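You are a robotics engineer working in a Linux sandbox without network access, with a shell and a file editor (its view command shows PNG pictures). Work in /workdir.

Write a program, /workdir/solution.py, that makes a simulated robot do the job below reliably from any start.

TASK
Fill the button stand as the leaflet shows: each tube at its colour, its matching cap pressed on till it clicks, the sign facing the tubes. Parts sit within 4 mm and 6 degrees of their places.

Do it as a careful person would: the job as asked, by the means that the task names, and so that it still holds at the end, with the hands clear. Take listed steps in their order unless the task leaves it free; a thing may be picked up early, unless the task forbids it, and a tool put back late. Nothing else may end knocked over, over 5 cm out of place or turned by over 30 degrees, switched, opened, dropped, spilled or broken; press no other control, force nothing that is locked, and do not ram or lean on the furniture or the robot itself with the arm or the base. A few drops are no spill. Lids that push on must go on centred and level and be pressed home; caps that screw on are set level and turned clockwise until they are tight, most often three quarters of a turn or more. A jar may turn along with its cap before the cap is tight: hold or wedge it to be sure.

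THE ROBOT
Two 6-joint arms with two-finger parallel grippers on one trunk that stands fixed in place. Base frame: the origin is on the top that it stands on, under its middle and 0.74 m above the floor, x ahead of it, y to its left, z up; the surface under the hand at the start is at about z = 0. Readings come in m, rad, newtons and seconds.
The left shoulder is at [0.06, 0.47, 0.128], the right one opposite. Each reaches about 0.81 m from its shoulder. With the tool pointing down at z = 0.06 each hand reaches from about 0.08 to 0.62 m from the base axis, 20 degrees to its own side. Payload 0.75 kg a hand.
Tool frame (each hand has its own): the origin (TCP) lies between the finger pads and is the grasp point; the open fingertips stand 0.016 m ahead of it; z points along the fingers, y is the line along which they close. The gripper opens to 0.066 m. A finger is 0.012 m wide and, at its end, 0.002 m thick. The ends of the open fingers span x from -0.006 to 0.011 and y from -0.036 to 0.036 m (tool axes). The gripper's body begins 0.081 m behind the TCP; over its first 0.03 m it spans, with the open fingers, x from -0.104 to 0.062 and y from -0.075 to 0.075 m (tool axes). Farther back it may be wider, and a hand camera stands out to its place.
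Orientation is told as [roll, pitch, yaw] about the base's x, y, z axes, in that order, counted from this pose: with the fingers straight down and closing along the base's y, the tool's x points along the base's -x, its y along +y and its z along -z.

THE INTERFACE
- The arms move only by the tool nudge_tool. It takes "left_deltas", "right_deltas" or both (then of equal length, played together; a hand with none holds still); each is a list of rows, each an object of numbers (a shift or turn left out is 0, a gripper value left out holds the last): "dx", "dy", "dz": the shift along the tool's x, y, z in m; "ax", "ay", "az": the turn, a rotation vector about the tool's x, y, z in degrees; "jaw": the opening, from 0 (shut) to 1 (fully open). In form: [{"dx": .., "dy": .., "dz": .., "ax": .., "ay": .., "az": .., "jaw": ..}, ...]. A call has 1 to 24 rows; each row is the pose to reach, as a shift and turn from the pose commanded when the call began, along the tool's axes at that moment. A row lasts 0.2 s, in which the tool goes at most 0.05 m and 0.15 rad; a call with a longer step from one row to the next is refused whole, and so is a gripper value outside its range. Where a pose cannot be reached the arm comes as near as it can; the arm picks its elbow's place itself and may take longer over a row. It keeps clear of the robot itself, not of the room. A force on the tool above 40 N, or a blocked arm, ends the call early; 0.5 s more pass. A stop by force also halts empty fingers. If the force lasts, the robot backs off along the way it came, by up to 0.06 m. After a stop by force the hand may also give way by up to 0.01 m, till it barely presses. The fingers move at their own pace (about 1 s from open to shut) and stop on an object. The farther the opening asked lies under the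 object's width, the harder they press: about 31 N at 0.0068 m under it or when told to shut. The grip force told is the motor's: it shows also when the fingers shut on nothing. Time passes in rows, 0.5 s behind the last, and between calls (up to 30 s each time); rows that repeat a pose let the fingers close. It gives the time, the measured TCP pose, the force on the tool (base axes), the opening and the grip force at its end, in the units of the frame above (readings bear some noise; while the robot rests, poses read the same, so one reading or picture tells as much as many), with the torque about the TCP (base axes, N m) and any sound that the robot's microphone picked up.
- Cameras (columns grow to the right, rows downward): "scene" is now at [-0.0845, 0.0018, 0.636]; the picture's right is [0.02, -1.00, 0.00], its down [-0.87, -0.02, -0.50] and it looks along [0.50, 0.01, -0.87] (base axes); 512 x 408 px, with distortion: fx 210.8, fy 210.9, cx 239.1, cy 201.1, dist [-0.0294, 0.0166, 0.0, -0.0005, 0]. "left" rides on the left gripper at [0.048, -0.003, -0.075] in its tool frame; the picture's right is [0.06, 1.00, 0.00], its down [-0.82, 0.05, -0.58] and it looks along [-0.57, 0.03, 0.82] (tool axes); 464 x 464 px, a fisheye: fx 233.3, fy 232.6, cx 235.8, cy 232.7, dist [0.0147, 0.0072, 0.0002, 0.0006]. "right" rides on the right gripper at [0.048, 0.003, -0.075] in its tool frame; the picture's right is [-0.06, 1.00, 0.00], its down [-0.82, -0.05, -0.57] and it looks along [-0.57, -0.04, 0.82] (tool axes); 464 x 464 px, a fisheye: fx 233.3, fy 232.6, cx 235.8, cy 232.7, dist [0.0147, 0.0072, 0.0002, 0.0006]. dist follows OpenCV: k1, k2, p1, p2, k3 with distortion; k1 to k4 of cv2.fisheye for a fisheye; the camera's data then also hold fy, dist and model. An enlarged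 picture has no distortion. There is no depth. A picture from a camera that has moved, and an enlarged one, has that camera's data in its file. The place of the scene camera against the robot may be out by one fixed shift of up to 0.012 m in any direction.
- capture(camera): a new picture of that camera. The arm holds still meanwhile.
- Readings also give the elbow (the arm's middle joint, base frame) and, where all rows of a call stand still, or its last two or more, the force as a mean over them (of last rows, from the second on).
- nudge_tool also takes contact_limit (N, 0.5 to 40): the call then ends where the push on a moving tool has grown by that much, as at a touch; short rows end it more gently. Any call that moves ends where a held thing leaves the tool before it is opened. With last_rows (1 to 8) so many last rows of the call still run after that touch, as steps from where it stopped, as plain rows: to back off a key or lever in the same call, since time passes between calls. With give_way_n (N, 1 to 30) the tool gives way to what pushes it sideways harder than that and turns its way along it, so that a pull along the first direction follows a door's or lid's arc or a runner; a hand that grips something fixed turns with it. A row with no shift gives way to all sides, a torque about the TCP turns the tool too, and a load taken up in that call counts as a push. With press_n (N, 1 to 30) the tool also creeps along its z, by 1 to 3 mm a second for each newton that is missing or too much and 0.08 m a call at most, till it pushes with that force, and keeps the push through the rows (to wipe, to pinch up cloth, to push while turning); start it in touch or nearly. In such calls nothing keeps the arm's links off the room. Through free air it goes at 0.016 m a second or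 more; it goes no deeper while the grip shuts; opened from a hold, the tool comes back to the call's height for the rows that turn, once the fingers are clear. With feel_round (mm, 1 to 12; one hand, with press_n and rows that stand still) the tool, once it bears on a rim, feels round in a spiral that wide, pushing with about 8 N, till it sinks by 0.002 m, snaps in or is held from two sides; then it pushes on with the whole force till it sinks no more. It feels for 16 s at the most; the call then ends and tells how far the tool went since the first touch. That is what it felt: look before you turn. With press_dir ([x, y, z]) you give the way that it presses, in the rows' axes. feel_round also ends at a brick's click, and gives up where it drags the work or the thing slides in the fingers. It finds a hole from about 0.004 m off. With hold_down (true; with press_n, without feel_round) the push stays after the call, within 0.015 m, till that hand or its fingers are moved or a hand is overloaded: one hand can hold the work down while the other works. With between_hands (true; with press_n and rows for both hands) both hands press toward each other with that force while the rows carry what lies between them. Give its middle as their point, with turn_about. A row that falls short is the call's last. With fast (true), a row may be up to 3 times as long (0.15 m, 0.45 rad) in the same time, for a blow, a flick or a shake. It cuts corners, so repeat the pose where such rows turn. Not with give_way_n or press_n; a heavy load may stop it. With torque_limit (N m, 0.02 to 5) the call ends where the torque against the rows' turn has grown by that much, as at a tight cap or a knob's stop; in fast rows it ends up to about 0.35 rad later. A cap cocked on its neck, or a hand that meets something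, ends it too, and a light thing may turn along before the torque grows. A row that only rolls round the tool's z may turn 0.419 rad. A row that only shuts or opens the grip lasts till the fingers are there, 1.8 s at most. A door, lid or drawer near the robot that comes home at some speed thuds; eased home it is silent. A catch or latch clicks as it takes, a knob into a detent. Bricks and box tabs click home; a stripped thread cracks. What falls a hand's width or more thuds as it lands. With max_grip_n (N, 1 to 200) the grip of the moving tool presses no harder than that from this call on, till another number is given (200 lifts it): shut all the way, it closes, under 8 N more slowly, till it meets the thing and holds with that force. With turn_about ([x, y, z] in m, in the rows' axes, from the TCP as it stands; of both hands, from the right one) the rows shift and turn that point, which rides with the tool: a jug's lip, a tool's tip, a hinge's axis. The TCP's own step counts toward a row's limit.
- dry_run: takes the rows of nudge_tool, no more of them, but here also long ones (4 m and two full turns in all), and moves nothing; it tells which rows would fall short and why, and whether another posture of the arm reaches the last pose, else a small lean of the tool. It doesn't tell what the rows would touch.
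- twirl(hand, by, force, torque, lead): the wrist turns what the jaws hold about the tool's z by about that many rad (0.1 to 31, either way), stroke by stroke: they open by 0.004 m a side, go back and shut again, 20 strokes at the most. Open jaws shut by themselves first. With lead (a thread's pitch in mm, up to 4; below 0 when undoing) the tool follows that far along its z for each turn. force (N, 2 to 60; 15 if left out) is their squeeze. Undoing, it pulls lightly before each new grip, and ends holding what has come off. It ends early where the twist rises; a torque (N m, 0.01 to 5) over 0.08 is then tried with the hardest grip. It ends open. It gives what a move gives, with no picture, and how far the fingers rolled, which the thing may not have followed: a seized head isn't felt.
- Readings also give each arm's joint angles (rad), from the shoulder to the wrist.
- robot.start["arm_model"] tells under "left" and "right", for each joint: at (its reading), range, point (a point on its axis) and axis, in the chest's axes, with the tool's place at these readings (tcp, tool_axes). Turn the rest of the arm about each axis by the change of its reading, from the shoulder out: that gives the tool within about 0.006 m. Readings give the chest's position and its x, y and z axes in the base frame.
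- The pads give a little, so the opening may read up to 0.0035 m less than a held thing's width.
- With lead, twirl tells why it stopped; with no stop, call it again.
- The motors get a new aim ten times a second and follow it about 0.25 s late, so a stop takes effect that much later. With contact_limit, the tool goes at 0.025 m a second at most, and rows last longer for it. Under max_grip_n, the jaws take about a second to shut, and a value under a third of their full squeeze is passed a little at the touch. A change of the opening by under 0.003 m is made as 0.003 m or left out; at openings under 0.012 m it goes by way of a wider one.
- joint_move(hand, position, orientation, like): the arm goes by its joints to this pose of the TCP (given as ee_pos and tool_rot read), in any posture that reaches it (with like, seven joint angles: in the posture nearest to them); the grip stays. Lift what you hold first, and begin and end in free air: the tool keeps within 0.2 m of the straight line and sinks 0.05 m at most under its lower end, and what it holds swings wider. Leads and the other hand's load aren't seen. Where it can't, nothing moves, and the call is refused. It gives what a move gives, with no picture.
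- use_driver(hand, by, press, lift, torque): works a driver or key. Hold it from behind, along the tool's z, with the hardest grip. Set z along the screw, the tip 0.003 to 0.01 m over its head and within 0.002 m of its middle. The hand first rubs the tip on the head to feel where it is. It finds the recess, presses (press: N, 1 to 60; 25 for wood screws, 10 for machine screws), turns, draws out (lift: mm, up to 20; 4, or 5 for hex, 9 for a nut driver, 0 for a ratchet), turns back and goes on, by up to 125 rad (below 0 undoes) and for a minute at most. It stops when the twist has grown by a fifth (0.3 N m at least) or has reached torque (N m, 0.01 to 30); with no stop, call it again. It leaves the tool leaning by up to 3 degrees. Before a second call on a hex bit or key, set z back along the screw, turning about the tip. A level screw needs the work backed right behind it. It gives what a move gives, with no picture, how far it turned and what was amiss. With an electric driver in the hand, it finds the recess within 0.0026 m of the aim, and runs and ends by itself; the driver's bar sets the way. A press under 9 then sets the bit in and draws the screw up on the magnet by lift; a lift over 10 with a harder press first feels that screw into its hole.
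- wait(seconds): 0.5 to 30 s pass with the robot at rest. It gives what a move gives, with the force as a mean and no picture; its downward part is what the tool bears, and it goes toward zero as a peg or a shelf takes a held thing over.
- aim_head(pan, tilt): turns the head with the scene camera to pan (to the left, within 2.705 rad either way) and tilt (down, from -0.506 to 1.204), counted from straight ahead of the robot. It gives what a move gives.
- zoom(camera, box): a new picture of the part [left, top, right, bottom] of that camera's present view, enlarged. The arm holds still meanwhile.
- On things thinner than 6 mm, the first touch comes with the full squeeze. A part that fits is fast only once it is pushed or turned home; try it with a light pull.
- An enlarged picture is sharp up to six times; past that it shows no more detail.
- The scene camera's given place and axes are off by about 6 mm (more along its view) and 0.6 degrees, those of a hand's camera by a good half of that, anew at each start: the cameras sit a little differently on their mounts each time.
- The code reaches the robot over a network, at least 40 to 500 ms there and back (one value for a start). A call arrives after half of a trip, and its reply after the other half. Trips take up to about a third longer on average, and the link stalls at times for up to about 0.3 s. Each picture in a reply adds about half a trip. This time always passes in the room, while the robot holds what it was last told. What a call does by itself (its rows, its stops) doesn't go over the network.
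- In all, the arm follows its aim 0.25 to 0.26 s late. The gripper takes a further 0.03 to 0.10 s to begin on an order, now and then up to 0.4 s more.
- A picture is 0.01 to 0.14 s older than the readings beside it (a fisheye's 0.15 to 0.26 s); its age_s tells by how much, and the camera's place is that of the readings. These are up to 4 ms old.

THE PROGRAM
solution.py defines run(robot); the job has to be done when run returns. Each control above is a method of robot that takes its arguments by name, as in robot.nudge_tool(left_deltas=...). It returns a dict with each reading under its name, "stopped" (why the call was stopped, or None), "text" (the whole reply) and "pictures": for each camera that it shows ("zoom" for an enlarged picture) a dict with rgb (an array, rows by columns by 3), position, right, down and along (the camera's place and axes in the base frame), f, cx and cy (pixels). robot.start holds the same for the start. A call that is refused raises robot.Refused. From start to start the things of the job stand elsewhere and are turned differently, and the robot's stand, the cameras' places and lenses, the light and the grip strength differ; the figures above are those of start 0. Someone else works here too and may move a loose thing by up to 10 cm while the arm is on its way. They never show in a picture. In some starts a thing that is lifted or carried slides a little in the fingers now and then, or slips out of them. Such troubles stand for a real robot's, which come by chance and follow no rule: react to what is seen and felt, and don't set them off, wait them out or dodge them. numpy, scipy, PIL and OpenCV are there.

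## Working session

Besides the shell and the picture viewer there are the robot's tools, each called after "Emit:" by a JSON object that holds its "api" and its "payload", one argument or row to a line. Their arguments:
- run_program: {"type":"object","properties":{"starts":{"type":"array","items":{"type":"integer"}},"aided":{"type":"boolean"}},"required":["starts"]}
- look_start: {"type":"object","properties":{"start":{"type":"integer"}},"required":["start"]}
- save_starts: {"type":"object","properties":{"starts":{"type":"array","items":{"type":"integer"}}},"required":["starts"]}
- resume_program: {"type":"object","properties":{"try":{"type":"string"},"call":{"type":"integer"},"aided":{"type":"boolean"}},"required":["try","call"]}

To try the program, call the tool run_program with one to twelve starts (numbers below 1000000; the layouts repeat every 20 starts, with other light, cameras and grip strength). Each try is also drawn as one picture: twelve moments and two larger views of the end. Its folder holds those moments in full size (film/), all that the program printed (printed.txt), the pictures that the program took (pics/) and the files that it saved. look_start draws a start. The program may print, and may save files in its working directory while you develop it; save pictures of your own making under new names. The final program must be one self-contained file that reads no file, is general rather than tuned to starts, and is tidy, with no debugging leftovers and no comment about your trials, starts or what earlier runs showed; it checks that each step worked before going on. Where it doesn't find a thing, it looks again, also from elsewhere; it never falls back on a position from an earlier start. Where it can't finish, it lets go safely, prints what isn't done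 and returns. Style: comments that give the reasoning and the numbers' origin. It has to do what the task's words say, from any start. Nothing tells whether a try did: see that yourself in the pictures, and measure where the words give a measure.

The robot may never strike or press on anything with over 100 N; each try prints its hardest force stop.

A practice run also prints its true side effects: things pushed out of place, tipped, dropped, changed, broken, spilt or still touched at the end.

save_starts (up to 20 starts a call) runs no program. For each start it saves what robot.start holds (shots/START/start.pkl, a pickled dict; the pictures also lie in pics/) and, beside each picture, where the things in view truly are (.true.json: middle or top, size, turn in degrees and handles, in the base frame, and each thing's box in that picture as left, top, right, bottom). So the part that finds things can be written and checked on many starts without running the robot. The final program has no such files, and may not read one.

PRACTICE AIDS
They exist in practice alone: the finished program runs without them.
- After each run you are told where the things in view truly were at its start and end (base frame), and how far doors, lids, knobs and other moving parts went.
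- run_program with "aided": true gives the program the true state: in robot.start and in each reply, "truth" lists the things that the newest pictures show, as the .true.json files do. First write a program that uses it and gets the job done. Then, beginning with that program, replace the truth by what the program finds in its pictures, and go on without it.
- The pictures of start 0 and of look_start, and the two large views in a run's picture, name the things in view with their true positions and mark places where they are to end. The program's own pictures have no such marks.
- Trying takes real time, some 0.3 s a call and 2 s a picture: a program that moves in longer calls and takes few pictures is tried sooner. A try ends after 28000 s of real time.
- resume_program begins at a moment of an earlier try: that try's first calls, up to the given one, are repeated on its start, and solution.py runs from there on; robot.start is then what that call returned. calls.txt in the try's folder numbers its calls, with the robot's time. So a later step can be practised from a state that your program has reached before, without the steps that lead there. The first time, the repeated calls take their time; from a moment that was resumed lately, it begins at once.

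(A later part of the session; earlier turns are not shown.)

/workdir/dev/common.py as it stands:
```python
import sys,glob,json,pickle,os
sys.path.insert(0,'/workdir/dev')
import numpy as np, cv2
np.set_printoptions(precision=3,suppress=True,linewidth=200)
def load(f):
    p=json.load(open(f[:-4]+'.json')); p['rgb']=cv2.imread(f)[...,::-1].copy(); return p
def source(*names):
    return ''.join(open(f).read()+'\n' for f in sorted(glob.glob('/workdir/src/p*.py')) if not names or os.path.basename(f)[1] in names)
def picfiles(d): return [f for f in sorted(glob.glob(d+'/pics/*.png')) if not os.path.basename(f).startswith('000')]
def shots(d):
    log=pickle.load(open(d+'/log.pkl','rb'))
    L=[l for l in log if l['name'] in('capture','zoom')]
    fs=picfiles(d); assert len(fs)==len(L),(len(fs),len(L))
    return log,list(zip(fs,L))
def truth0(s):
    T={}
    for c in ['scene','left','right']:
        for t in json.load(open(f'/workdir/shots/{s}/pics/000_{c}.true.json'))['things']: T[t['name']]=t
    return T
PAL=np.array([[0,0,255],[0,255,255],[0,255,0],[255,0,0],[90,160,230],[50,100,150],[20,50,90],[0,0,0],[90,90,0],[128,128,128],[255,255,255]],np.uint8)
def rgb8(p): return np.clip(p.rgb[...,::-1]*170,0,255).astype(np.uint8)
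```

Emit:
{"api": "run_program", "payload": {
  "starts": [138,130],
  "aided": true
}}

```text
start 138: the program ran to its end; ended at 984 s after 553 calls; force stops 0; side effects: none; picture: runs/031_start138/film.png
truly, at the start (base frame, m): button stand middle [0.387, 0.061, 0.02], turned -178.0 degrees; red button tube middle [0.356, 0.176, 0.045], turned 157.0 degrees; yellow button tube middle [0.491, 0.186, 0.045], turned -167.0 degrees; green button tube middle [0.273, 0.172, 0.045], turned -42.0 degrees; blue button tube middle [0.41, 0.281, 0.045], turned -34.0 degrees; buttons sign middle [0.573, -0.143, 0.085], turned -89.0 degrees; red button cap middle [0.436, -0.136, 0.01], turned 16.0 degrees; yellow button cap middle [0.199, -0.026, 0.01], turned -58.0 degrees; green button cap middle [0.429, -0.273, 0.01], turned 91.0 degrees; blue button cap middle [0.175, -0.205, 0.01], turned 50.0 degrees; sign holder middle [0.573, -0.143, 0.015], turned -89.0 degrees; leaflet middle [0.647, 0.187, 0.133], turned -91.0 degrees
truly, at the end (base frame, m): button stand middle [0.387, 0.062, 0.02], turned -178.0 degrees; red button tube middle [0.473, 0.077, 0.059], turned 146.0 degrees; yellow button tube middle [0.416, 0.075, 0.059], turned -178.0 degrees; green button tube middle [0.358, 0.073, 0.059], turned -24.0 degrees; blue button tube middle [0.3, 0.071, 0.059], turned -45.0 degrees; buttons sign middle [0.219, 0.208, 0.08], turned 120.0 degrees; red button cap middle [0.473, 0.077, 0.1], turned -147.0 degrees; yellow button cap middle [0.416, 0.075, 0.1], turned -41.0 degrees; green button cap middle [0.358, 0.073, 0.1], turned 155.0 degrees; blue button cap middle [0.3, 0.071, 0.1], turned 82.0 degrees; orange sieve middle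 [0.26, 0.558, 0.012], turned -65.0 degrees; purple sieve middle [0.385, 0.558, 0.012], turned 35.0 degrees; catch pan middle [0.26, 0.688, 0.012], turned -90.0 degrees; green sieve middle [0.385, 0.688, 0.012], turned -15.0 degrees; bead funnel middle [0.495, 0.71, 0.035], turned -90.0 degrees
Not done: sign

start 130: the program ran to its end; ended at 842 s after 405 calls; force stops 0; side effects: none; picture: runs/031_start130/film.png
truly, at the start (base frame, m): button stand middle [0.391, -0.097, 0.02], turned 168.0 degrees; red button tube middle [0.447, 0.19, 0.045], turned -102.0 degrees; yellow button tube middle [0.35, 0.226, 0.045], turned 156.0 degrees; green button tube middle [0.139, 0.012, 0.045], turned 136.0 degrees; blue button tube middle [0.464, 0.126, 0.045], turned 36.0 degrees; buttons sign middle [0.492, -0.364, 0.085], turned -95.0 degrees; red button cap middle [0.387, -0.249, 0.01], turned -114.0 degrees; yellow button cap middle [0.298, -0.224, 0.01], turned 177.0 degrees; green button cap middle [0.22, -0.293, 0.01], turned -76.0 degrees; blue button cap middle [0.091, -0.281, 0.01], turned -74.0 degrees; leaflet middle [0.653, -0.009, 0.133], turned -93.0 degrees; sign holder middle [0.492, -0.364, 0.015], turned -95.0 degrees; purple sieve middle [0.385, 0.458, 0.012], turned 35.0 degrees; orange sieve middle [0.26, 0.458, 0.012], turned -65.0 degrees
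truly, at the end (base frame, m): button stand middle [0.391, -0.097, 0.02], turned 168.0 degrees; red button tube middle [0.479, -0.104, 0.059], turned 171.0 degrees; yellow button tube middle [0.423, -0.091, 0.059], turned 84.0 degrees; green button tube middle [0.365, -0.08, 0.059], turned 93.0 degrees; blue button tube middle [0.309, -0.068, 0.059], turned 24.0 degrees; buttons sign middle [0.384, -0.135, 0.094], turned 168.0 degrees; red button cap middle [0.479, -0.104, 0.1], turned -81.0 degrees; yellow button cap middle [0.423, -0.091, 0.1], turned 166.0 degrees; green button cap middle [0.365, -0.08, 0.1], turned -87.0 degrees; blue button cap middle [0.309, -0.068, 0.1], turned -115.0 degrees; orange sieve middle [0.26, 0.458, 0.012], turned -65.0 degrees; purple sieve middle [0.385, 0.458, 0.012], turned 35.0 degrees; catch pan middle [0.26, 0.588, 0.012], turned -90.0 degrees; green sieve middle [0.385, 0.588, 0.012], turned -15.0 degrees; sign holder middle [0.49, -0.364, 0.015], turned -95.0 degrees; bead funnel middle [0.495, 0.61, 0.035], turned -90.0 degrees
All tubes, caps and the sign are in place.
```

```bash
cd /workdir/dev; python3 sm.py 031 | cut -c1-600; python3 lg.py 031_start138 330-440 'sign' | grep -v 'settle nudg' | grep -v 'survey>survey'| sed 's/\(| sign[^|]*\)\(| sign[^|<]*\)*/\1/' | cut -c1-240
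```

```text
031_start130 405 snaps 4  tube[0.8 1.2 0.8 1.0] t0 cap[0.8 1.2 0.8 1.1] t0 sign[-1.1 0.4 -0.0] t0 
031_start138 553 snaps 4  tube[0.5 0.4 0.4 0.4] t0 cap[0.6 0.5 0.5 0.5] t0 sign[162.8 -190.0 -14.0] t0 
     418:sign: it isn't seen down in its slot
     482:sign: no camera shows its face
     539:sign: no camera shows its face
     541:sign: the left arm has no free way
     541:sign: the left arm has no free way
     541:sign: the left arm has no free way
     541:sign: the left arm has no free way
     541:sign: the left arm has no free way
     541:sign: the left arm has no free way
     541:sign: the left arm has no free way
     541:sign: the left arm has no free way
     541:sign: the left arm has no free way
     541:sign: the left arm has no free way
     541:sign: the left arm has no free way
     541:sign: the left arm has no free way
     553:Not done: sign
330 deliver>put_cap>hover>sight capt r | stand [0.1 -0.4 0.1][-0.1 -0.1 -0.0] 165/0.93 | blue cap [-0.0 0.0 0.1][0.0 -0.0 -0.0] 84/0.79 | blue cap [-0.1 0.0 0.1][0.0 -0.1 -0.0] 84/0.79 <butign [573 -143 85] t0>
335 deliver>put_cap>hover>sight capt r | stand [-0.4 0.0 -0.2][-0.0 -0.1 0.0] 165/0.94 | blue cap [0.0 -0.0 -0.1][0.0 0.0 -0.0] 84/0.79 | blue cap [0.0 -0.0 -0.0][0.0 0.0 -0.0] 82/0.77 <butign [573 -143 85] t0>
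336 deliver>put_cap>lower nudg r n13 p[309.8 76.4 110.3] F[-1.4 -2.6 2.5] o36.7 contact=4 STOP stopped in row 12 .. the force on the tool ch <butign [573 -143 85] t0>
337 deliver>put_cap>lower nudg r n7 p[309.7 77.4 110.2] F[0.2 0.3 3.1] o36.7 contact=4 STOP stopped in row 5 (.. the force on the tool ch <butign [573 -143 85] t0>
338 liver>put_cap>press_home>lower nudg r n22 p[309.7 77.1 109.3] F[-1.2 -2.7 2.7] o36.7 contact=8 STOP stopped in row 7 (.. the force on the tool ch heard: snap <butign [573 -143 85] t0>
339 put_cap>press_home>let_go>jaws nudg r n1 p[308.7 76.1 108.9] F[-0.3 -0.2 -0.6] o59.8 <butign [573 -143 85] t0>
340 iver>put_cap>press_home>let_go nudg r n8 p[310.5 74.9 140.3] F[0.3 -0.7 -1.8] o59.8 <butign [573 -143 85] t0>
341 iver>put_cap>press_home>let_go nudg r n2 p[308.8 78.3 151.1] F[1.8 3.0 -0.5] o59.8 <butign [573 -143 85] t0>
342 liver>put_cap>press_home>check capt r | stand [0.4 -0.2 0.0][-0.0 -0.0 0.1] 153/0.95 | blue cap [-1.0 -0.1 0.1][-0.0 0.2 -0.0] 92/0.87 || blue cap is off by [0.  0.3 0.1] <butign [573 -143 85] t0>
343 survey>park>travel nudg r n24 p[301.7 -423.3 257.2] F[1.7 -0.1 1.2] o65.8 <butign [573 -143 85] t0>
344 survey>park>travel nudg r n2 p[279.0 -443.4 267.5] F[0.7 -0.1 1.5] o65.8 <butign [573 -143 85] t0>
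350 approach>travel nudg r n21 p[578.3 -164.2 193.1] F[-5.0 -1.1 -1.1] o33.6 <butign [573 -143 85] t0>
351 grasp capt r | sign [-0.1 0.4 -2.1][-0.0 0.4 -0.5] 78/0.64 <butign [573 -143 85] t0>
354 grasp capt r | sign [1.3 -0.5 -1.8][0.0 0.3 -0.1] 67/0.58 <butign [573 -143 85] t0>
355 grasp>lower nudg r n11 p[580.9 -160.4 151.8] F[2.0 0.7 0.5] o33.6 contact=6 <butign [573 -143 85] t0>
356 grasp>jaws nudg r n1 p[581.2 -160.2 150.8] F[2.8 0.3 2.2] o2.8 <butign [574 -143 85] t0>
357  nudg r n8 p[580.3 -161.1 178.1] F[-0.6 -0.4 -2.4] o2.8 <butign [571 -144 112] t2>
358  nudg r n5 p[581.7 -160.6 194.6] F[0.5 0.2 -2.8] o2.8 <butign [574 -143 129] t0>
359 _sign>post_watcher>park>travel nudg l n14 p[314.5 319.2 311.6] F[-2.1 1.0 -0.9] o65.8 <butign [574 -143 130] t0>
360 deliver>put_sign>post_watcher capt l <butign [574 -143 130] t0>
361 deliver>put_sign>post_watcher zoom l | stand [-2.0 -0.5 -0.7][0.2 -0.9 0.7] 238/1.00 <butign [574 -143 130] t0>
362 deliver>put_sign>travel nudg r n22 p[377.0 25.4 222.4] F[-1.6 -5.0 -1.5] o2.8 <butign [389 21 155] t1>
363 deliver>put_sign>sight capt r | stand [-0.9 -0.3 0.0][0.0 -0.2 0.0] 27/0.68 | stand [-0.9 -0.3 -0.0][0.0 -0.2 0.0] 27/0.68 | stand [-0.7 -1.2 0.5][-0.4 -0.3 -0.1] 26/0.65 | stand [-0.6 -1.2 0.4][-0.4 -0.3 -0.1] 26/0.65 <butign [390 22 1
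364 r>put_sign>sight>outside_views zoom s | sign [-1.3 -2.2 -2.2][0.2 0.6 0.1] 151/0.33 <butign [390 22 155] t1>
365 r>put_sign>sight>outside_views zoom l | sign [-1.3 -2.2 -2.2][0.2 0.6 0.1] 151/0.33 <butign [390 22 155] t1>
370 deliver>put_sign>hover>sight capt r | stand [-1.7 -0.1 0.1][-0.0 -0.4 0.1] 20/0.61 | stand [-1.7 -0.2 0.1][-0.0 -0.4 0.1] 20/0.59 | stand [-1.6 -0.7 0.5][-0.4 -0.4 -0.1] 20/0.61 | stand [-1.6 -0.7 0.5][-0.4 -0.4 -0.1] 20/0.61 <butign [3
371 sign>hover>sight>outside_views zoom s | sign [-0.1 -2.7 0.8][0.2 -0.2 0.1] 137/0.33 <butign [390 22 134] t11>
372 sign>hover>sight>outside_views zoom l | sign [-0.1 -2.7 0.8][0.2 -0.2 0.1] 137/0.33 <butign [390 22 134] t11>
376 deliver>put_sign>hover>sight capt r | stand [-1.5 -0.3 0.1][0.0 -0.3 0.0] 21/0.58 | stand [-1.6 -0.3 0.1][0.0 -0.3 0.0] 21/0.58 | stand [-1.4 -0.7 0.4][-0.2 -0.4 -0.1] 21/0.58 | stand [-1.4 -0.7 0.4][-0.2 -0.4 -0.1] 21/0.58 <butign [387
377 sign>hover>sight>outside_views zoom s | sign [-0.3 -2.7 -0.5][0.4 0.1 0.1] 138/0.35 <butign [387 23 135] t11>
378 sign>hover>sight>outside_views zoom l | sign [-0.3 -2.7 -0.5][0.4 0.1 0.1] 138/0.35 <butign [387 23 134] t11>
383 deliver>put_sign>hover>sight capt r | stand [-1.6 -0.1 0.1][0.1 -0.3 0.1] 19/0.59 | stand [-1.6 -0.1 0.1][0.1 -0.3 0.1] 19/0.59 | stand [-1.5 -0.2 0.2][-0.1 -0.4 -0.0] 19/0.59 | stand [-1.5 -0.2 0.2][-0.1 -0.4 -0.0] 19/0.59 <butign [387
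384 sign>hover>sight>outside_views zoom s | sign [0.1 -2.5 0.1][0.3 0.1 0.2] 135/0.32 <butign [387 24 139] t11>
385 sign>hover>sight>outside_views zoom l | sign [0.1 -2.5 0.1][0.3 0.1 0.2] 135/0.32 <butign [387 24 139] t11>
390 deliver>put_sign>hover>sight capt r | stand [-1.5 -0.2 0.1][-0.0 -0.3 0.0] 20/0.62 | stand [-1.5 -0.2 0.1][-0.0 -0.3 0.0] 20/0.62 | stand [-1.3 -0.9 0.5][-0.4 -0.4 -0.2] 20/0.62 | stand [-1.3 -0.9 0.5][-0.4 -0.4 -0.2] 20/0.62 <butign [3
391 sign>hover>sight>outside_views zoom s | sign [0.4 -2.6 0.3][0.3 -0.1 0.2] 144/0.36 <butign [389 22 136] t11>
392 sign>hover>sight>outside_views zoom l | sign [0.4 -2.6 0.3][0.3 -0.1 0.2] 144/0.36 <butign [389 22 136] t11>
393 deliver>put_sign nudg r n24 p[365.4 22.3 174.1] F[0.0 1.2 -1.6] o3.2 <butign [389 21 111] t11>
394 deliver>put_sign nudg r n8 p[366.8 26.0 176.5] F[1.6 4.7 -0.1] o2.8 <butign [390 23 114] t11>
395 deliver>put_sign>sight capt r | stand [-1.6 -0.3 0.1][0.0 -0.3 0.1] 26/0.50 | stand [-1.6 -0.3 0.1][0.0 -0.3 0.1] 26/0.50 | stand [0.4 -1.4 2.9][-0.3 -0.8 0.1] 30/0.57 | stand [0.5 -1.6 3.2][-0.3 -0.9 0.1] 30/0.57 <butign [390 23 114] t
396 r>put_sign>sight>outside_views zoom s | sign [-0.3 -1.8 -0.5][0.2 -0.3 -0.4] 139/0.41 <butign [390 23 114] t11>
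397 r>put_sign>sight>outside_views zoom l | sign [-0.3 -1.8 -0.5][0.2 -0.3 -0.4] 139/0.41 || corners [-0.0106  0.0174] [-16.    0.9  -3.4   0.3  11.5   0.1] <butign [390 23 114] t11>
398 deliver>put_sign>work_into nudg r n13 p[361.0 25.6 172.3] F[1.6 3.0 0.6] o3.2 <butign [383 22 108] t10>
399 deliver>put_sign>work_into nudg r n6 p[360.0 26.4 174.9] F[-0.1 0.2 -2.6] o3.2 <butign [380 22 110] t9>
400 deliver>put_sign>work_into nudg r n5 p[362.6 26.0 180.1] F[1.7 4.2 -1.3] o2.8 <butign [383 23 115] t9>
401 deliver>put_sign>sight capt r | stand [-1.1 -0.3 0.0][-0.0 -0.2 -0.0] 32/0.45 | stand [-1.1 -0.3 0.0][-0.0 -0.2 -0.0] 32/0.45 | stand [1.3 -1.4 3.9][-0.4 -0.9 -0.1] 36/0.51 | stand [1.3 -1.4 3.9][-0.4 -0.9 -0.1] 36/0.51 <butign [383 23 
402 r>put_sign>sight>outside_views zoom s | sign [1.6 -2.1 0.6][0.3 -5.9 -0.1] 121/0.36 <butign [383 23 115] t9>
403 r>put_sign>sight>outside_views zoom l | sign [1.6 -2.1 0.6][0.3 -5.9 -0.1] 121/0.36 || corners [-0.0084  0.0145] [-6.   0.4 -3.   0.2  9.4  0.2] <butign [383 23 115] t9>
404 deliver>put_sign nudg r n16 p[370.3 27.5 181.4] F[-4.4 -3.2 6.0] o3.2 <butign [385 24 114] t5>
405 deliver>put_sign>sight capt r | stand [-1.2 -0.2 -0.2][0.1 -0.2 0.1] 38/0.45 | stand [-1.2 -0.2 -0.2][0.1 -0.2 0.1] 38/0.45 | stand [-1.2 -0.5 -0.2][0.1 -0.3 0.2] 38/0.44 | stand [-1.2 -0.5 -0.2][0.1 -0.3 0.2] 38/0.44 <butign [385 24 11
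406 r>put_sign>sight>outside_views zoom s | sign [0.7 -1.8 -0.1][1.6 -3.0 0.5] 126/0.34 <butign [385 24 114] t5>
407 r>put_sign>sight>outside_views zoom l | sign [0.7 -1.8 -0.1][1.6 -3.0 0.5] 126/0.34 || corners [-0.0009  0.0107] [-1.2 -3.4 -4.9 -0.8  4.7  0.5] <butign [385 24 114] t5>
408 deliver>put_sign>work_into nudg r n5 p[371.0 27.0 181.5] F[-3.0 -1.9 3.4] o3.2 <butign [386 23 114] t5>
409 deliver>put_sign>work_into nudg r n5 p[372.6 25.3 182.6] F[-1.4 -3.0 0.3] o2.8 <butign [387 22 115] t4>
410 deliver>put_sign>work_into nudg r n5 p[375.6 26.3 183.7] F[0.7 0.9 0.4] o2.8 <butign [390 23 117] t5>
411 deliver>put_sign>work_into nudg r n5 p[371.8 27.1 183.1] F[1.3 0.5 0.8] o2.8 <butign [386 23 116] t5>
412 deliver>put_sign>let_go>jaws nudg r n1 p[371.9 27.7 183.2] F[0.1 2.9 0.9] o33.9 <butign [382 23 106] t11>
413 deliver>put_sign>let_go nudg r n8 p[371.5 26.9 217.7] F[0.0 -1.5 -0.8] o33.9 <butign [382 23 106] t11>
414 deliver>put_sign>let_go nudg r n2 p[370.7 28.1 228.4] F[0.7 2.2 -0.5] o33.9 <butign [382 23 106] t11>
415 deliver>put_sign>park>travel nudg r n24 p[282.4 -441.4 292.9] F[1.9 0.7 1.2] o65.8 <butign [382 23 106] t11>
416 deliver>put_sign>park>travel nudg r n2 p[277.5 -442.4 266.0] F[2.3 -0.1 1.4] o65.8 <butign [382 23 106] t11>
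417 _sign>check_sign>outside_views zoom s | sign [-0.7 1.6 0.2][2.1 -4.3 1.3] 69/0.20 <butign [382 23 106] t11>
418 _sign>check_sign>outside_views zoom l | sign [-0.7 1.6 0.2][2.1 -4.3 1.3] 69/0.20 || end [-8.2  6.1 14.9  2.2 12.1  1. ] || sign: it isn't seen down in its slot <butign [382 23 106] t11>
419 survey>park>travel nudg l n14 p[278.3 439.8 268.5] F[0.3 -0.4 0.5] o65.8 <butign [382 23 106] t11>
424 post_watcher>park>travel nudg l n14 p[313.9 320.7 314.1] F[1.9 -0.5 1.9] o65.8 <butign [382 23 106] t11>
425 post_watcher capt l <butign [382 23 106] t11>
426 post_watcher zoom l | stand [-0.7 0.4 -0.0][0.1 -0.6 0.2] 214/0.90 <butign [382 23 106] t11>
427 check_sign>outside_views zoom s | sign [10.1 2.0 11.9][2.0 11.5 0.7] 194/0.63 <butign [382 23 106] t11>
428 check_sign>outside_views zoom l | sign [10.1 2.0 11.9][2.0 11.5 0.7] 194/0.63 || end [-9.9  5.3 14.   2.  11.5  0.7] <butign [382 23 106] t11>
429 approach>travel nudg l n18 p[360.1 26.5 216.3] F[0.2 4.0 -0.7] o33.9 <butign [382 23 106] t11>
430 grasp capt l | sign [-9.6 3.3 -0.2][0.1 -0.1 -0.3] 63/0.45 <butign [382 23 106] t11>
434 grasp capt l | sign [-17.1 2.1 2.2][-0.1 -0.2 0.6] 51/0.41 <butign [382 23 106] t11>
438 grasp capt l | sign [-15.0 2.5 2.3][0.1 -0.1 -0.2] 58/0.42 <butign [382 23 106] t11>
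440 grasp capt l | sign [-20.2 2.3 4.7][-0.0 0.0 -0.7] 48/0.43 <butign [382 23 106] t11>
```

```bash
cd /workdir/dev; python3 lg.py 031_start138 440-553 'sign' | grep -v 'settle nudg' | grep -v 'survey>survey'| grep -v 'zoom s' | sed 's/\(| sign[^|]*\)\(| sign[^|<]*\)*/\1/; s/\(| stand[^|]*\)\(| stand[^|<]*\)*/\1/' | cut -c1-220; python3 dr.py 031_start138 363,395,396,397,405,406,407,430,434,440 0.9 2>&1 | tail -3
```

```text
440 grasp capt l | sign [-20.2 2.3 4.7][-0.0 0.0 -0.7] 48/0.43 <butign [382 23 106] t11>
442 grasp>lower nudg l n11 p[383.0 23.3 180.5] F[1.1 -0.7 1.3] o33.9 contact=6 <butign [382 23 106] t11>
443 grasp>lower nudg l n1 p[382.7 23.4 175.6] F[0.5 -0.5 0.9] o33.9 contact=6 <butign [382 23 106] t11>
444 grasp>jaws nudg l n1 p[382.5 24.7 174.3] F[-1.3 1.7 3.6] o3.2 <butign [382 23 106] t11>
445  nudg l n8 p[382.8 25.0 205.5] F[-0.2 1.6 -1.7] o2.8 <butign [381 23 137] t11>
446  nudg l n2 p[381.8 25.0 214.3] F[0.2 0.2 -2.4] o2.8 <butign [380 22 146] t11>
447  nudg l n1 p[382.7 24.2 219.8] F[0.8 -2.3 -1.7] o2.8 <butign [381 20 152] t11>
448 _sign>post_watcher>park>travel nudg r n14 p[306.6 -319.2 312.3] F[-1.3 -0.7 -1.8] o65.8 <butign [382 19 156] t12>
449 deliver>put_sign>post_watcher capt r <butign [382 19 156] t12>
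450 deliver>put_sign>post_watcher zoom r | stand [-1.1 -0.3 0.8][0.1 0.1 -0.2] 114/0.64 <butign [382 19 156] t12>
451 deliver>put_sign>travel nudg l n5 p[377.6 27.7 222.0] F[-2.1 4.5 -2.6] o2.8 <butign [363 25 154] t1>
452 deliver>put_sign>sight capt l | stand [0.0 1.9 0.4][-0.3 -0.1 0.2] 113/0.73 <butign [363 25 154] t1>
454 r>put_sign>sight>outside_views zoom r | sign [1.3 2.1 -6.7][0.4 9.7 -1.3] 82/0.22 <butign [363 25 154] t1>
459 deliver>put_sign>hover>sight capt l | stand [0.0 0.7 0.0][-0.1 -0.1 -0.0] 62/0.63 <butign [387 25 137] t11>
461 sign>hover>sight>outside_views zoom r | sign [-0.5 0.0 1.0][0.5 -0.2 0.0] 199/0.53 <butign [387 25 136] t11>
464 deliver>put_sign>hover>sight capt l | stand [-0.1 0.2 -0.2][-0.0 -0.1 -0.0] 56/0.55 <butign [386 24 138] t11>
466 sign>hover>sight>outside_views zoom r | sign [-0.4 -0.0 0.1][0.3 -0.1 0.1] 204/0.54 <butign [386 24 138] t11>
467 deliver>put_sign nudg l n24 p[388.0 25.8 188.1] F[-1.0 4.4 -2.0] o2.8 <butign [386 23 120] t11>
468 deliver>put_sign nudg l n9 p[386.5 27.0 178.3] F[0.8 -0.2 -2.0] o2.8 <butign [384 24 110] t11>
469 deliver>put_sign>sight capt l | stand [-0.1 1.1 0.2][-0.0 -0.1 -0.0] 69/0.61 <butign [384 24 110] t11>
471 r>put_sign>sight>outside_views zoom r | sign [-0.0 -0.1 -0.6][0.6 0.1 -0.3] 102/0.35 || corners [-0.0058  0.0216] [-12.2  -2.5  -7.9  -0.6  11.3  -0.3] <butign [384 24 110] t11>
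472 deliver>put_sign>work_into nudg l n13 p[385.5 28.7 191.7] F[0.7 1.6 -0.6] o2.8 <butign [378 24 123] t7>
473 deliver>put_sign>work_into nudg l n7 p[387.0 27.4 188.3] F[0.6 0.5 1.0] o2.8 <butign [379 23 120] t6>
474 deliver>put_sign>work_into nudg l n5 p[387.3 28.0 184.6] F[1.4 -0.4 0.1] o2.8 <butign [379 24 116] t6>
475 deliver>put_sign>work_into nudg l n2 p[387.3 28.7 183.1] F[2.4 -1.6 2.2] o3.2 <butign [380 25 114] t7>
476 deliver>put_sign>sight capt l | stand [0.2 0.5 0.2][0.0 -0.1 -0.0] 85/0.65 <butign [380 25 114] t7>
478 r>put_sign>sight>outside_views zoom r | sign [1.3 -0.5 0.5][0.7 -2.4 -0.6] 95/0.32 || corners [-0.002   0.0139] [ 0.4 -3.5 -5.9 -0.4  6.5 -0.3] <butign [379 25 114] t7>
479 deliver>put_sign nudg l n18 p[398.2 28.4 165.5] F[-0.5 2.5 3.9] o3.2 <butign [385 24 97] t3>
480 deliver>put_sign>sight capt l | stand [-0.0 0.9 -0.1][-0.0 -0.1 -0.1] 97/0.71 <butign [385 24 97] t3>
482 r>put_sign>sight>outside_views zoom r | sign [0.2 -0.8 0.1][1.0 -6.0 -0.1] 92/0.34 || sign: no camera shows its face <butign [385 24 97] t3>
483 survey>park>travel nudg l n8 p[394.4 28.5 201.2] F[-3.5 5.3 -1.8] o2.8 <butign [382 26 133] t4>
484 survey>park>travel nudg l n2 p[397.3 26.4 209.2] F[-0.9 1.5 -0.8] o2.8 <butign [386 23 140] t5>
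485 survey>park>travel nudg l n24 p[364.2 486.8 303.7] F[2.4 -0.6 0.5] o2.8 <butign [358 479 236] t6>
486 survey>park>travel nudg l n6 p[360.4 434.0 283.2] F[0.5 -0.1 0.7] o2.8 <butign [354 426 215] t7>
487 survey>park>travel nudg r n14 p[280.5 -439.7 268.8] F[0.1 0.3 0.3] o65.8 <butign [354 426 214] t6>
492 _sign>post_watcher>park>travel nudg r n14 p[304.7 -317.9 314.7] F[0.4 0.1 2.0] o65.8 <butign [353 426 213] t6>
493 deliver>put_sign>post_watcher capt r <butign [353 426 213] t6>
494 deliver>put_sign>post_watcher zoom r | stand [-1.2 -0.1 0.1][-0.0 0.1 -0.2] 133/0.75 <butign [353 426 213] t6>
495 deliver>put_sign>travel nudg l n24 p[288.5 168.7 323.6] F[0.7 0.5 0.7] o2.8 <butign [280 166 254] t7>
496 deliver>put_sign>travel nudg l n23 p[398.0 27.8 207.2] F[-3.0 5.8 -3.0] o2.8 <butign [391 28 138] t9>
497 deliver>put_sign>sight capt l | stand [0.0 1.5 0.2][-0.2 -0.1 0.2] 119/0.84 <butign [391 28 138] t9>
499 r>put_sign>sight>outside_views zoom r | sign [1.2 0.4 -1.6][0.2 -8.2 -0.4] 217/0.54 <butign [391 28 138] t8>
504 deliver>put_sign>hover>sight capt l | stand [-0.1 0.3 0.3][-0.2 -0.1 -0.1] 82/0.59 <butign [387 22 137] t11>
506 sign>hover>sight>outside_views zoom r | sign [0.4 -0.1 -0.4][0.3 -0.0 0.3] 200/0.53 <butign [387 22 137] t11>
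511 deliver>put_sign>hover>sight capt l | stand [0.1 0.5 0.1][-0.0 -0.1 0.1] 97/0.71 <butign [387 24 134] t11>
513 sign>hover>sight>outside_views zoom r | sign [-0.4 -0.3 0.1][0.3 0.1 0.2] 201/0.53 <butign [387 24 134] t11>
518 deliver>put_sign>hover>sight capt l | stand [-0.1 0.2 -0.1][-0.0 -0.0 0.0] 80/0.58 <butign [386 22 135] t11>
520 sign>hover>sight>outside_views zoom r | sign [0.2 -0.3 0.2][0.4 -0.1 0.2] 200/0.53 <butign [386 22 135] t11>
522 deliver>put_sign>hover>sight capt l | stand [0.0 0.1 -0.0][-0.0 -0.0 0.0] 78/0.57 <butign [387 23 136] t11>
524 sign>hover>sight>outside_views zoom r | sign [-0.2 -0.1 0.0][0.3 0.0 0.2] 200/0.53 <butign [387 23 136] t11>
525 deliver>put_sign nudg l n24 p[391.7 24.5 188.6] F[1.2 -2.5 1.8] o3.2 <butign [388 22 120] t11>
526 deliver>put_sign nudg l n7 p[390.0 26.7 182.0] F[-0.1 0.0 -0.4] o2.8 <butign [386 24 113] t11>
527 deliver>put_sign>sight capt l | stand [0.3 0.7 0.3][-0.0 -0.0 -0.0] 86/0.65 <butign [386 24 113] t11>
529 r>put_sign>sight>outside_views zoom r | sign [-0.4 -0.6 -0.4][-0.7 0.1 0.5] 114/0.32 || corners [-0.0087  0.0173] [-10.9  -2.   -4.3  -0.7  10.7  -0.3] <butign [386 24 113] t11>
530 deliver>put_sign>work_into nudg l n12 p[390.6 28.3 190.2] F[0.3 2.8 -0.5] o2.8 <butign [380 24 121] t5>
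531 deliver>put_sign>work_into nudg l n7 p[390.1 28.0 187.3] F[1.4 2.5 0.3] o2.8 <butign [380 24 119] t6>
532 deliver>put_sign>work_into nudg l n5 p[389.9 28.0 182.0] F[1.1 0.8 1.7] o3.2 <butign [380 24 113] t6>
533 deliver>put_sign>sight capt l | stand [-0.0 0.5 0.2][0.0 -0.0 -0.0] 95/0.64 <butign [380 24 113] t6>
535 r>put_sign>sight>outside_views zoom r | sign [1.1 -0.1 0.3][0.5 -2.2 -0.6] 109/0.37 || corners [-0.0021  0.0129] [ 1.6 -3.2 -5.4 -0.6  6.1 -0.3] <butign [380 24 113] t6>
536 deliver>put_sign nudg l n18 p[400.8 27.7 165.0] F[0.6 3.8 1.8] o2.8 <butign [385 24 97] t2>
537 deliver>put_sign>sight capt l | stand [-0.2 0.6 -0.1][-0.0 -0.0 0.1] 88/0.56 <butign [385 24 97] t2>
539 r>put_sign>sight>outside_views zoom r | sign [1.4 -0.2 0.8][0.3 -5.5 -0.0] 115/0.35 || sign: no camera shows its face <butign [385 24 97] t2>
540 survey>park>travel nudg l n8 p[396.6 28.4 201.9] F[-0.6 0.8 -0.5] o2.8 <butign [381 25 134] t3>
541 survey>park>travel nudg l n1 p[398.7 28.1 207.5] F[-3.1 4.8 -2.0] o2.8 || sign: the left arm has no free way || sign: the left arm has no free way || sign: the left arm has no free way || sign: the left arm has no fr
542 free_hands>set_down>travel nudg l n24 p[225.7 201.6 316.7] F[0.8 -2.6 1.9] o2.8 <butign [215 199 247] t8>
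543 free_hands>set_down>travel nudg l n6 p[227.4 200.6 194.0] F[0.3 -0.6 1.3] o2.8 <butign [219 198 124] t9>
544 free_hands>set_down capt l | sign [0.4 0.7 4.9][0.2 -11.2 0.2] 33/0.37 <butign [219 198 124] t9>
546 free_hands>set_down>lower nudg l n11 p[230.8 201.8 155.7] F[-1.6 0.4 -0.5] o2.8 contact=4 STOP stopped in row 5 (.. the force on the tool ch <butign [221 203 86] t5>
547 free_hands>set_down>lower nudg l n9 p[231.8 201.0 153.0] F[-0.6 0.4 -0.5] o2.8 contact=4 STOP stopped in row 6 (.. the force on the tool ch <butign [221 204 83] t3>
548 free_hands>set_down>lower nudg l n8 p[231.6 201.2 152.3] F[0.6 -0.8 -1.2] o2.8 contact=4 STOP stopped in row 4 (.. the force on the tool ch <butign [221 205 83] t2>
549 ree_hands>set_down>let_go>jaws nudg l n1 p[231.4 201.2 152.2] F[0.4 -1.0 0.1] o33.9 <butign [219 208 80] t0>
550 free_hands>set_down>let_go nudg l n8 p[231.3 202.7 190.9] F[0.1 0.4 -1.4] o33.9 <butign [219 208 80] t0>
551 free_hands>set_down>let_go nudg l n1 p[231.3 201.7 195.9] F[-0.8 -0.4 -1.4] o33.9 <butign [219 208 80] t0>
552 park>travel nudg l n13 p[276.9 439.7 267.4] F[-0.3 -0.2 -2.1] o65.8 <butign [219 208 80] t0>
553 park>travel nudg r n14 p[278.5 -440.9 266.9] F[-0.3 0.4 -1.7] o65.8 || Not done: sign <butign [219 208 80] t0>
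```

View /workdir/view/a.png

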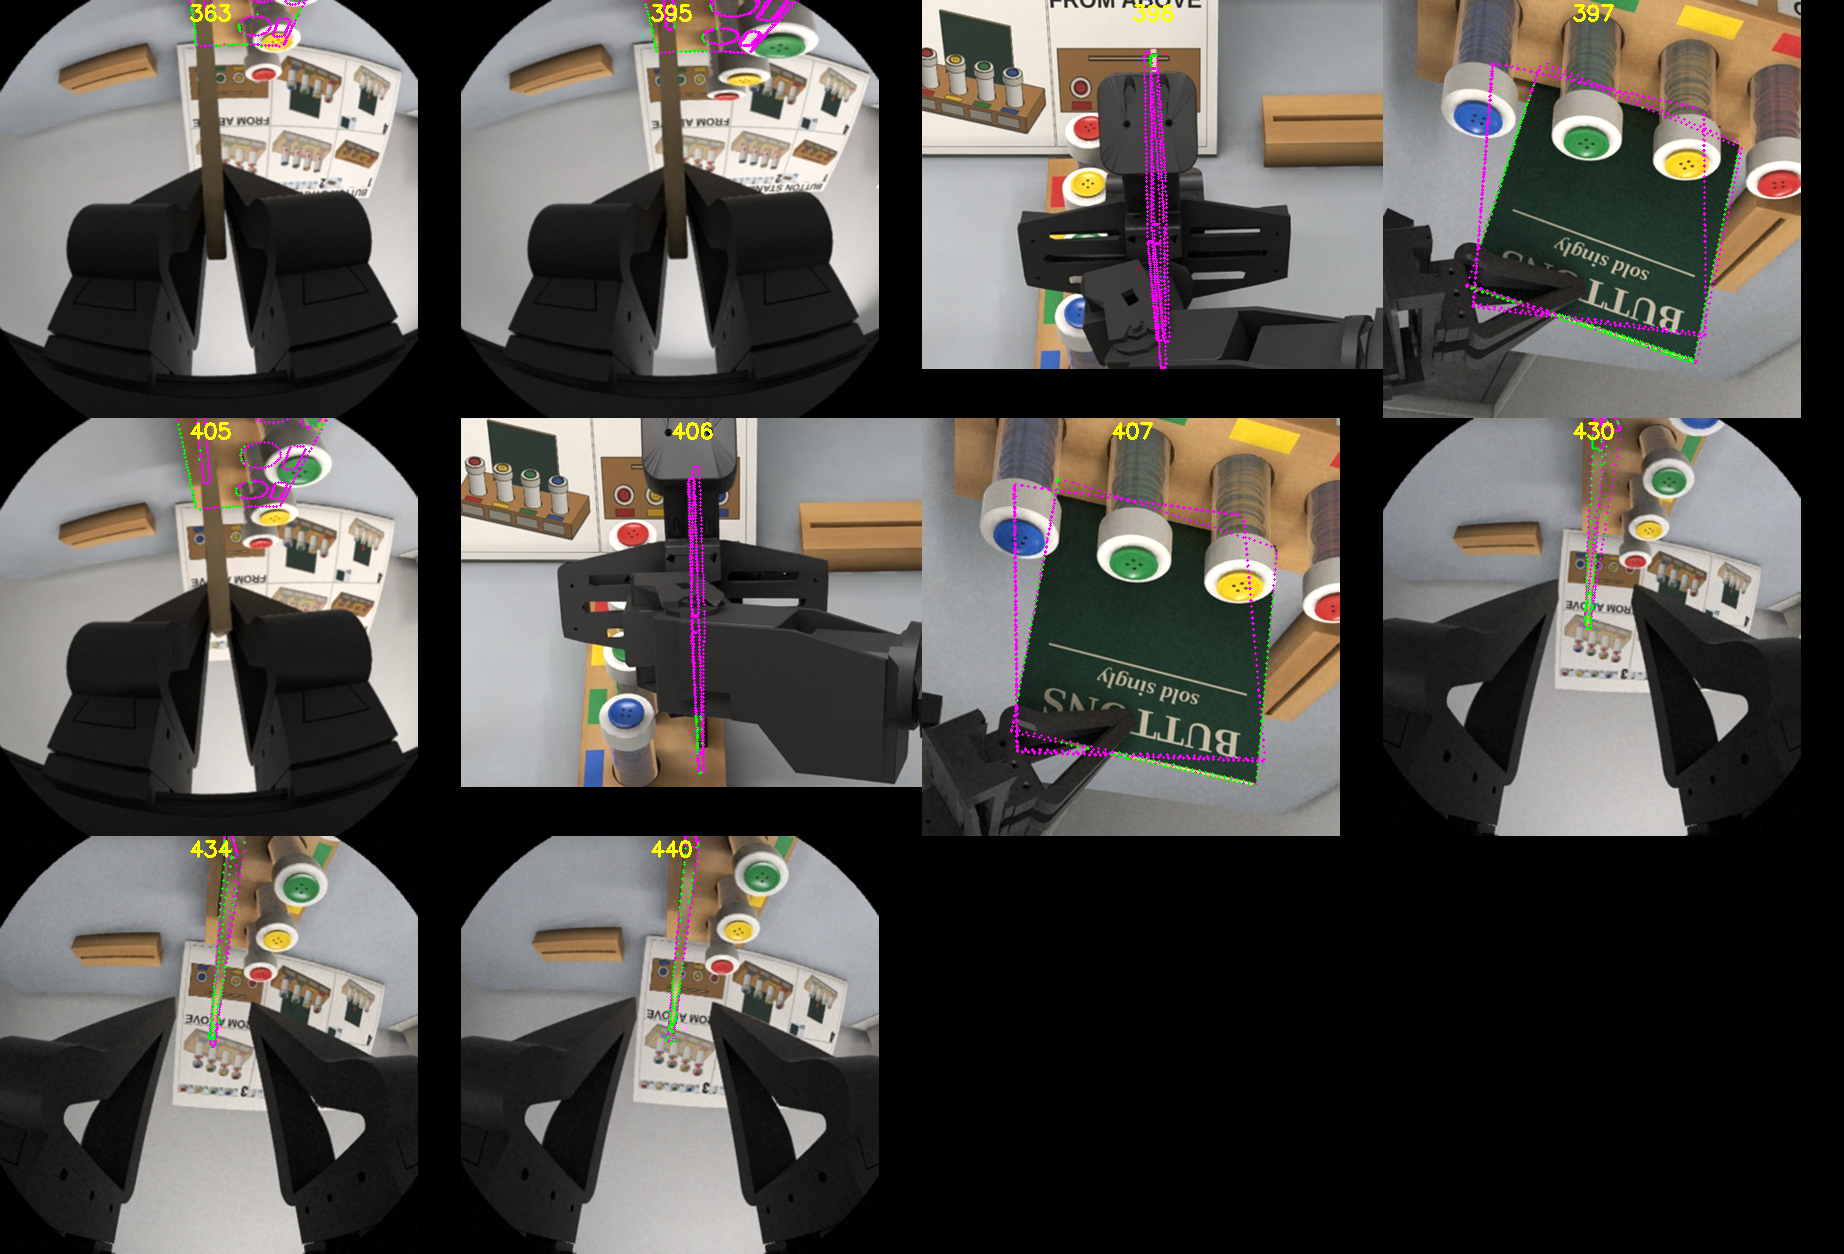

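```bash
cd /workdir/dev; python3 dr.py 031_start138 480,481,482,537,538,539 1.2 2>&1 | tail -3; cat sb0.py sb1.py
```

```text
from dr import *
out=[]
for d in sorted(glob.glob('/workdir/runs/02[345]_*')):
    log=getlog(d); tr={}
    for l in log:
        tr.update({t['name']:t for t in l['truth'] or []})
        if l['name']=='zoom' and l['kw']['camera']=='scene' and 'outside_views' in l['where']:
            ls=[l,log[l['n']]]; tr.update({t['name']:t for t in ls[1]['truth'] or []})
            fs=[[x[1] for x in k['notes'] if x[0]=='fit' and x[1]['thing']=='sign'] for k in ls]
            if not fs[0]: continue
            i=int(np.argmax([b['hits'] for b in fs[0]]))
            st=tr['button stand']; S=pose(st['centre'][:2]+[.04],turn(Z,np.radians(st['yaw']))); t=tr['buttons sign']
            c=apply(l['stand']@inv(S),t['centre'])
            A=[a for a in l['arms'].values() if a['load']]
            out.append(dict(run=d[-12:].replace('_start',':'),n=l['n'],files=[k['file'] for k in ls],whites=[F[i]['white'] for F in fs],cams=[F[i]['cam'] for F in fs],T=fs[0][i]['T'],T0=fs[0][0]['cam']@fs[0][0]['C0'],c=c,tilt=t['tilt'],tool=A[0]['tool'] if A else None,stand=l['stand']))
pickle.dump(out,open('signs.pkl','wb'))
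e=np.array([o['T'][:3,:3].T@(apply(o['T'],.08*Z)-o['c']) for o in out])*1e3
print(len(out),np.percentile(e,[2,10,50,90,98],axis=0).round(1).T)
from dr import *
from multiprocessing import Pool
import time
L=[o for o in pickle.load(open('signs.pkl','rb')) if o['tool'] is not None]
L=[o for k,o in enumerate(L) if k%2==0 or o['run']=='025:125']
def see(pics,T,tool):
    s=Sign(); pivots=np.outer(np.radians(s.PIVOTS),np.eye(6)[4])
    return s.surest(pics,[s.align(pics,T,doubts([2.5*l,1.5,3*l],np.multiply(s.SWAY,[1,l,1])),tool@pose(PAD),pivots) for l in (1,3)])
def one(o):
    pics=[Picture(load(f),w) for f,w in zip(o['files'],o['whites'])]
    for p,c in zip(pics,o['cams']): p.T=c
    G=o['T'].copy(); G=pose(G[:3,:3]@(G[:3,:3].T@(o['c']-apply(G,.08*Z))*[1,0,1]))@G
    rng=np.random.default_rng(o['n']); r=[]
    for k in range(2):
        T=o['T0'] if k==0 else nudged(G,rng.normal(0,1,6)*[.006,.0007,.008,0,.08,0],o['tool']@pose(PAD))
        t=time.time(); S=see(pics,T,o['tool']); t=time.time()-t
        r.append([np.nan]*4+[t] if S is None else [*(S[:3,:3].T@(apply(S,.08*Z)-o['c'])*1e3),np.degrees(np.arccos(S[2,2]))-o['tilt'],t])
    return r
R=np.array(Pool(2).map(one,L,4))
for k in range(2):
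    r=R[:,k]; e=np.maximum(abs(r[:,[0,2]]).max(1),abs(r[:,3])*1.4)
    print(len(r),'none',np.isnan(e).sum(),'>3',(e>3).sum(),'>5',(e>5).sum(),'med',np.nanmedian(abs(r[:,:4]),0).round(1),'t',r[:,4].mean().round(1),[(o['run'][-3:],o['n'],x[[0,2,3]].round().tolist()) for o,x,q in zip(L,r,e) if not q<=5][:7])
```

View /workdir/view/a.png

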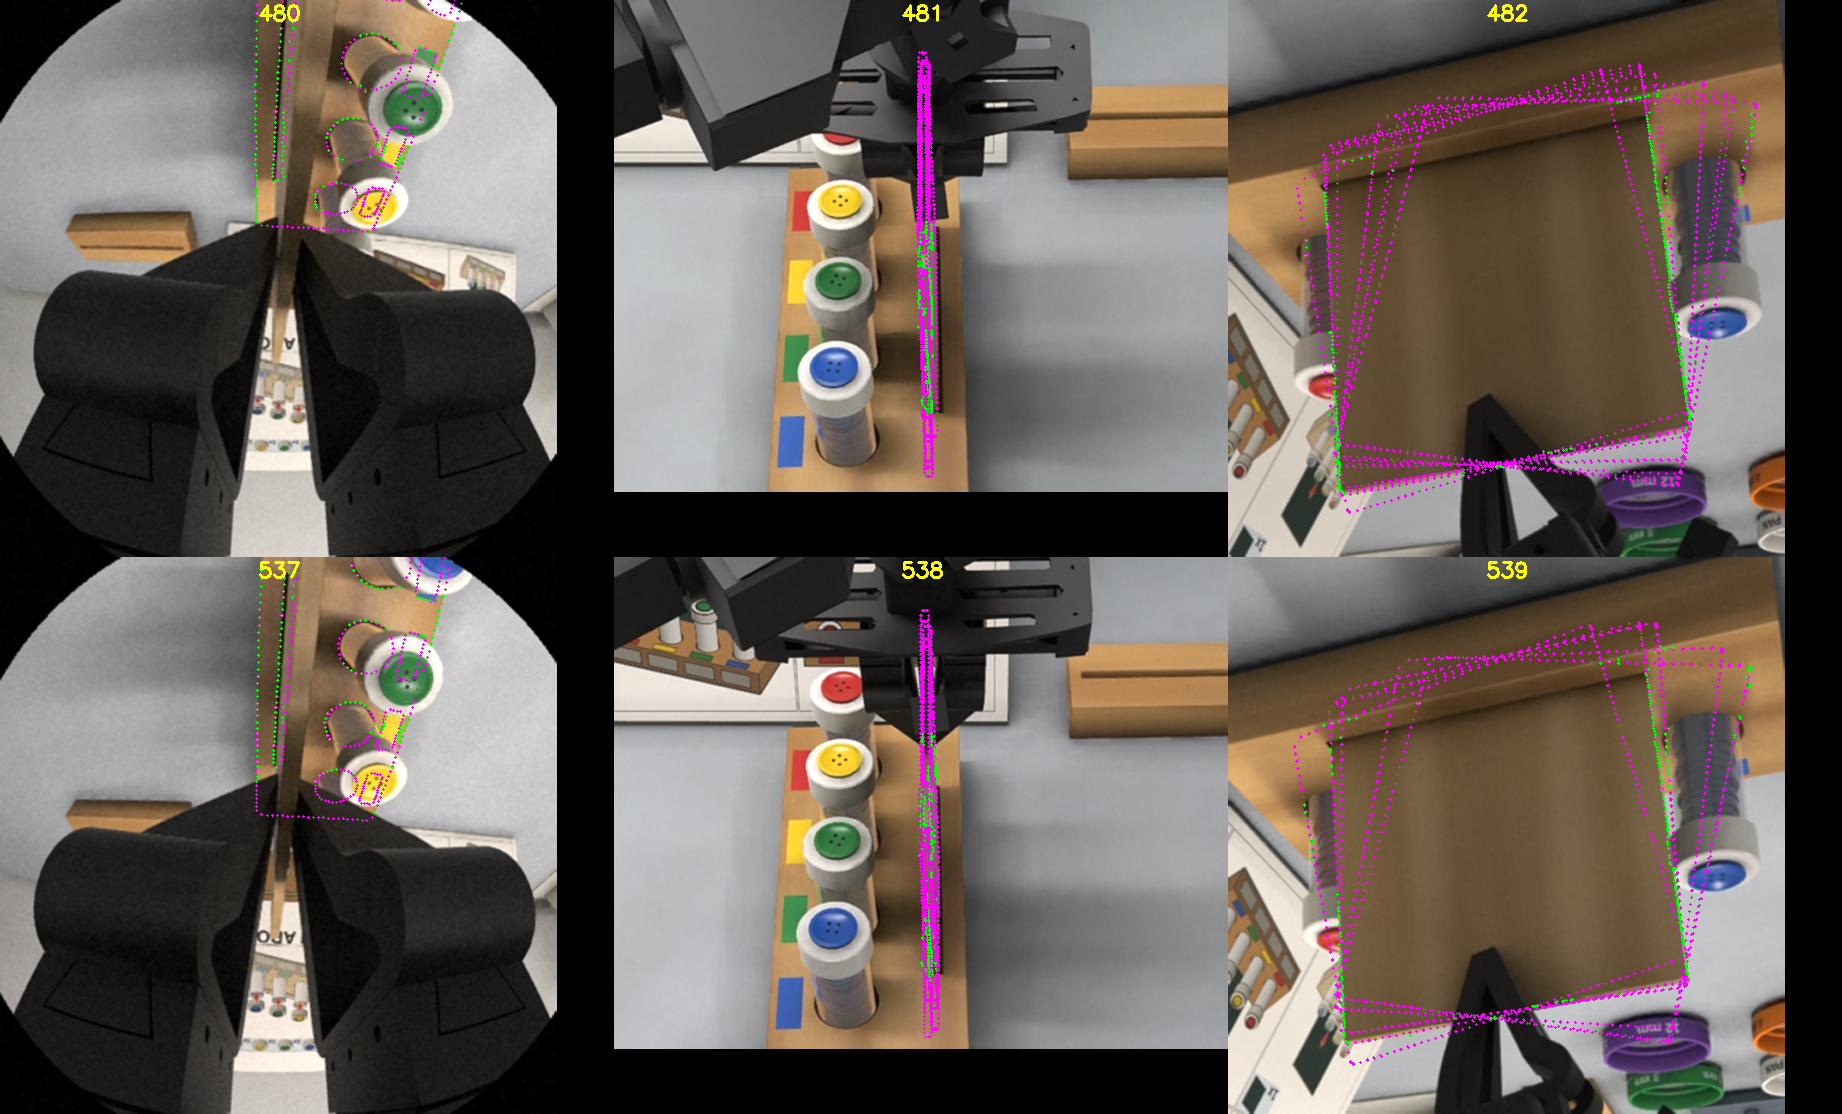

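```bash
cd /workdir/dev; sed -i "s#glob.glob('/workdir/runs/02\[345\]_\*')#glob.glob('/workdir/runs/02[3457]_*')+glob.glob('/workdir/runs/03[1-9]_*')#" sb0.py; python3 sb0.py; sed -i "s/if k%2==0 or o\['run'\]=='025:125'\]/if k%3==0 or o['run'] in('025:125','031:138','027:131')]/" sb1.py; cat >> sb1.py <<'E'
E
time python3 sb1.py
```

```text
289 [[  -2.6   -1.5    0.1    1.7  175.3]
 [-170.1   -1.9    0.     1.8    4.1]
 [ -17.4   -1.     0.6    1.8    3.1]]
115 none 8 >3 3 >5 0 med [0.7 0.7 0.9 0.3] t 1.0 [('125', 339, [nan, nan, nan]), ('125', 357, [nan, nan, nan]), ('125', 363, [nan, nan, nan]), ('125', 374, [nan, nan, nan]), ('125', 378, [nan, nan, nan]), ('131', 334, [nan, nan, nan]), ('138', 481, [nan, nan, nan])]
115 none 5 >3 5 >5 1 med [0.8 0.7 0.9 0.3] t 1.0 [('107', 90, [nan, nan, nan]), ('125', 339, [nan, nan, nan]), ('125', 357, [nan, nan, nan]), ('127', 430, [-0.0, -28.0, 0.0]), ('138', 481, [nan, nan, nan]), ('138', 538, [nan, nan, nan])]
real	2m3.091s
user	3m59.209s
sys	0m0.824s
```

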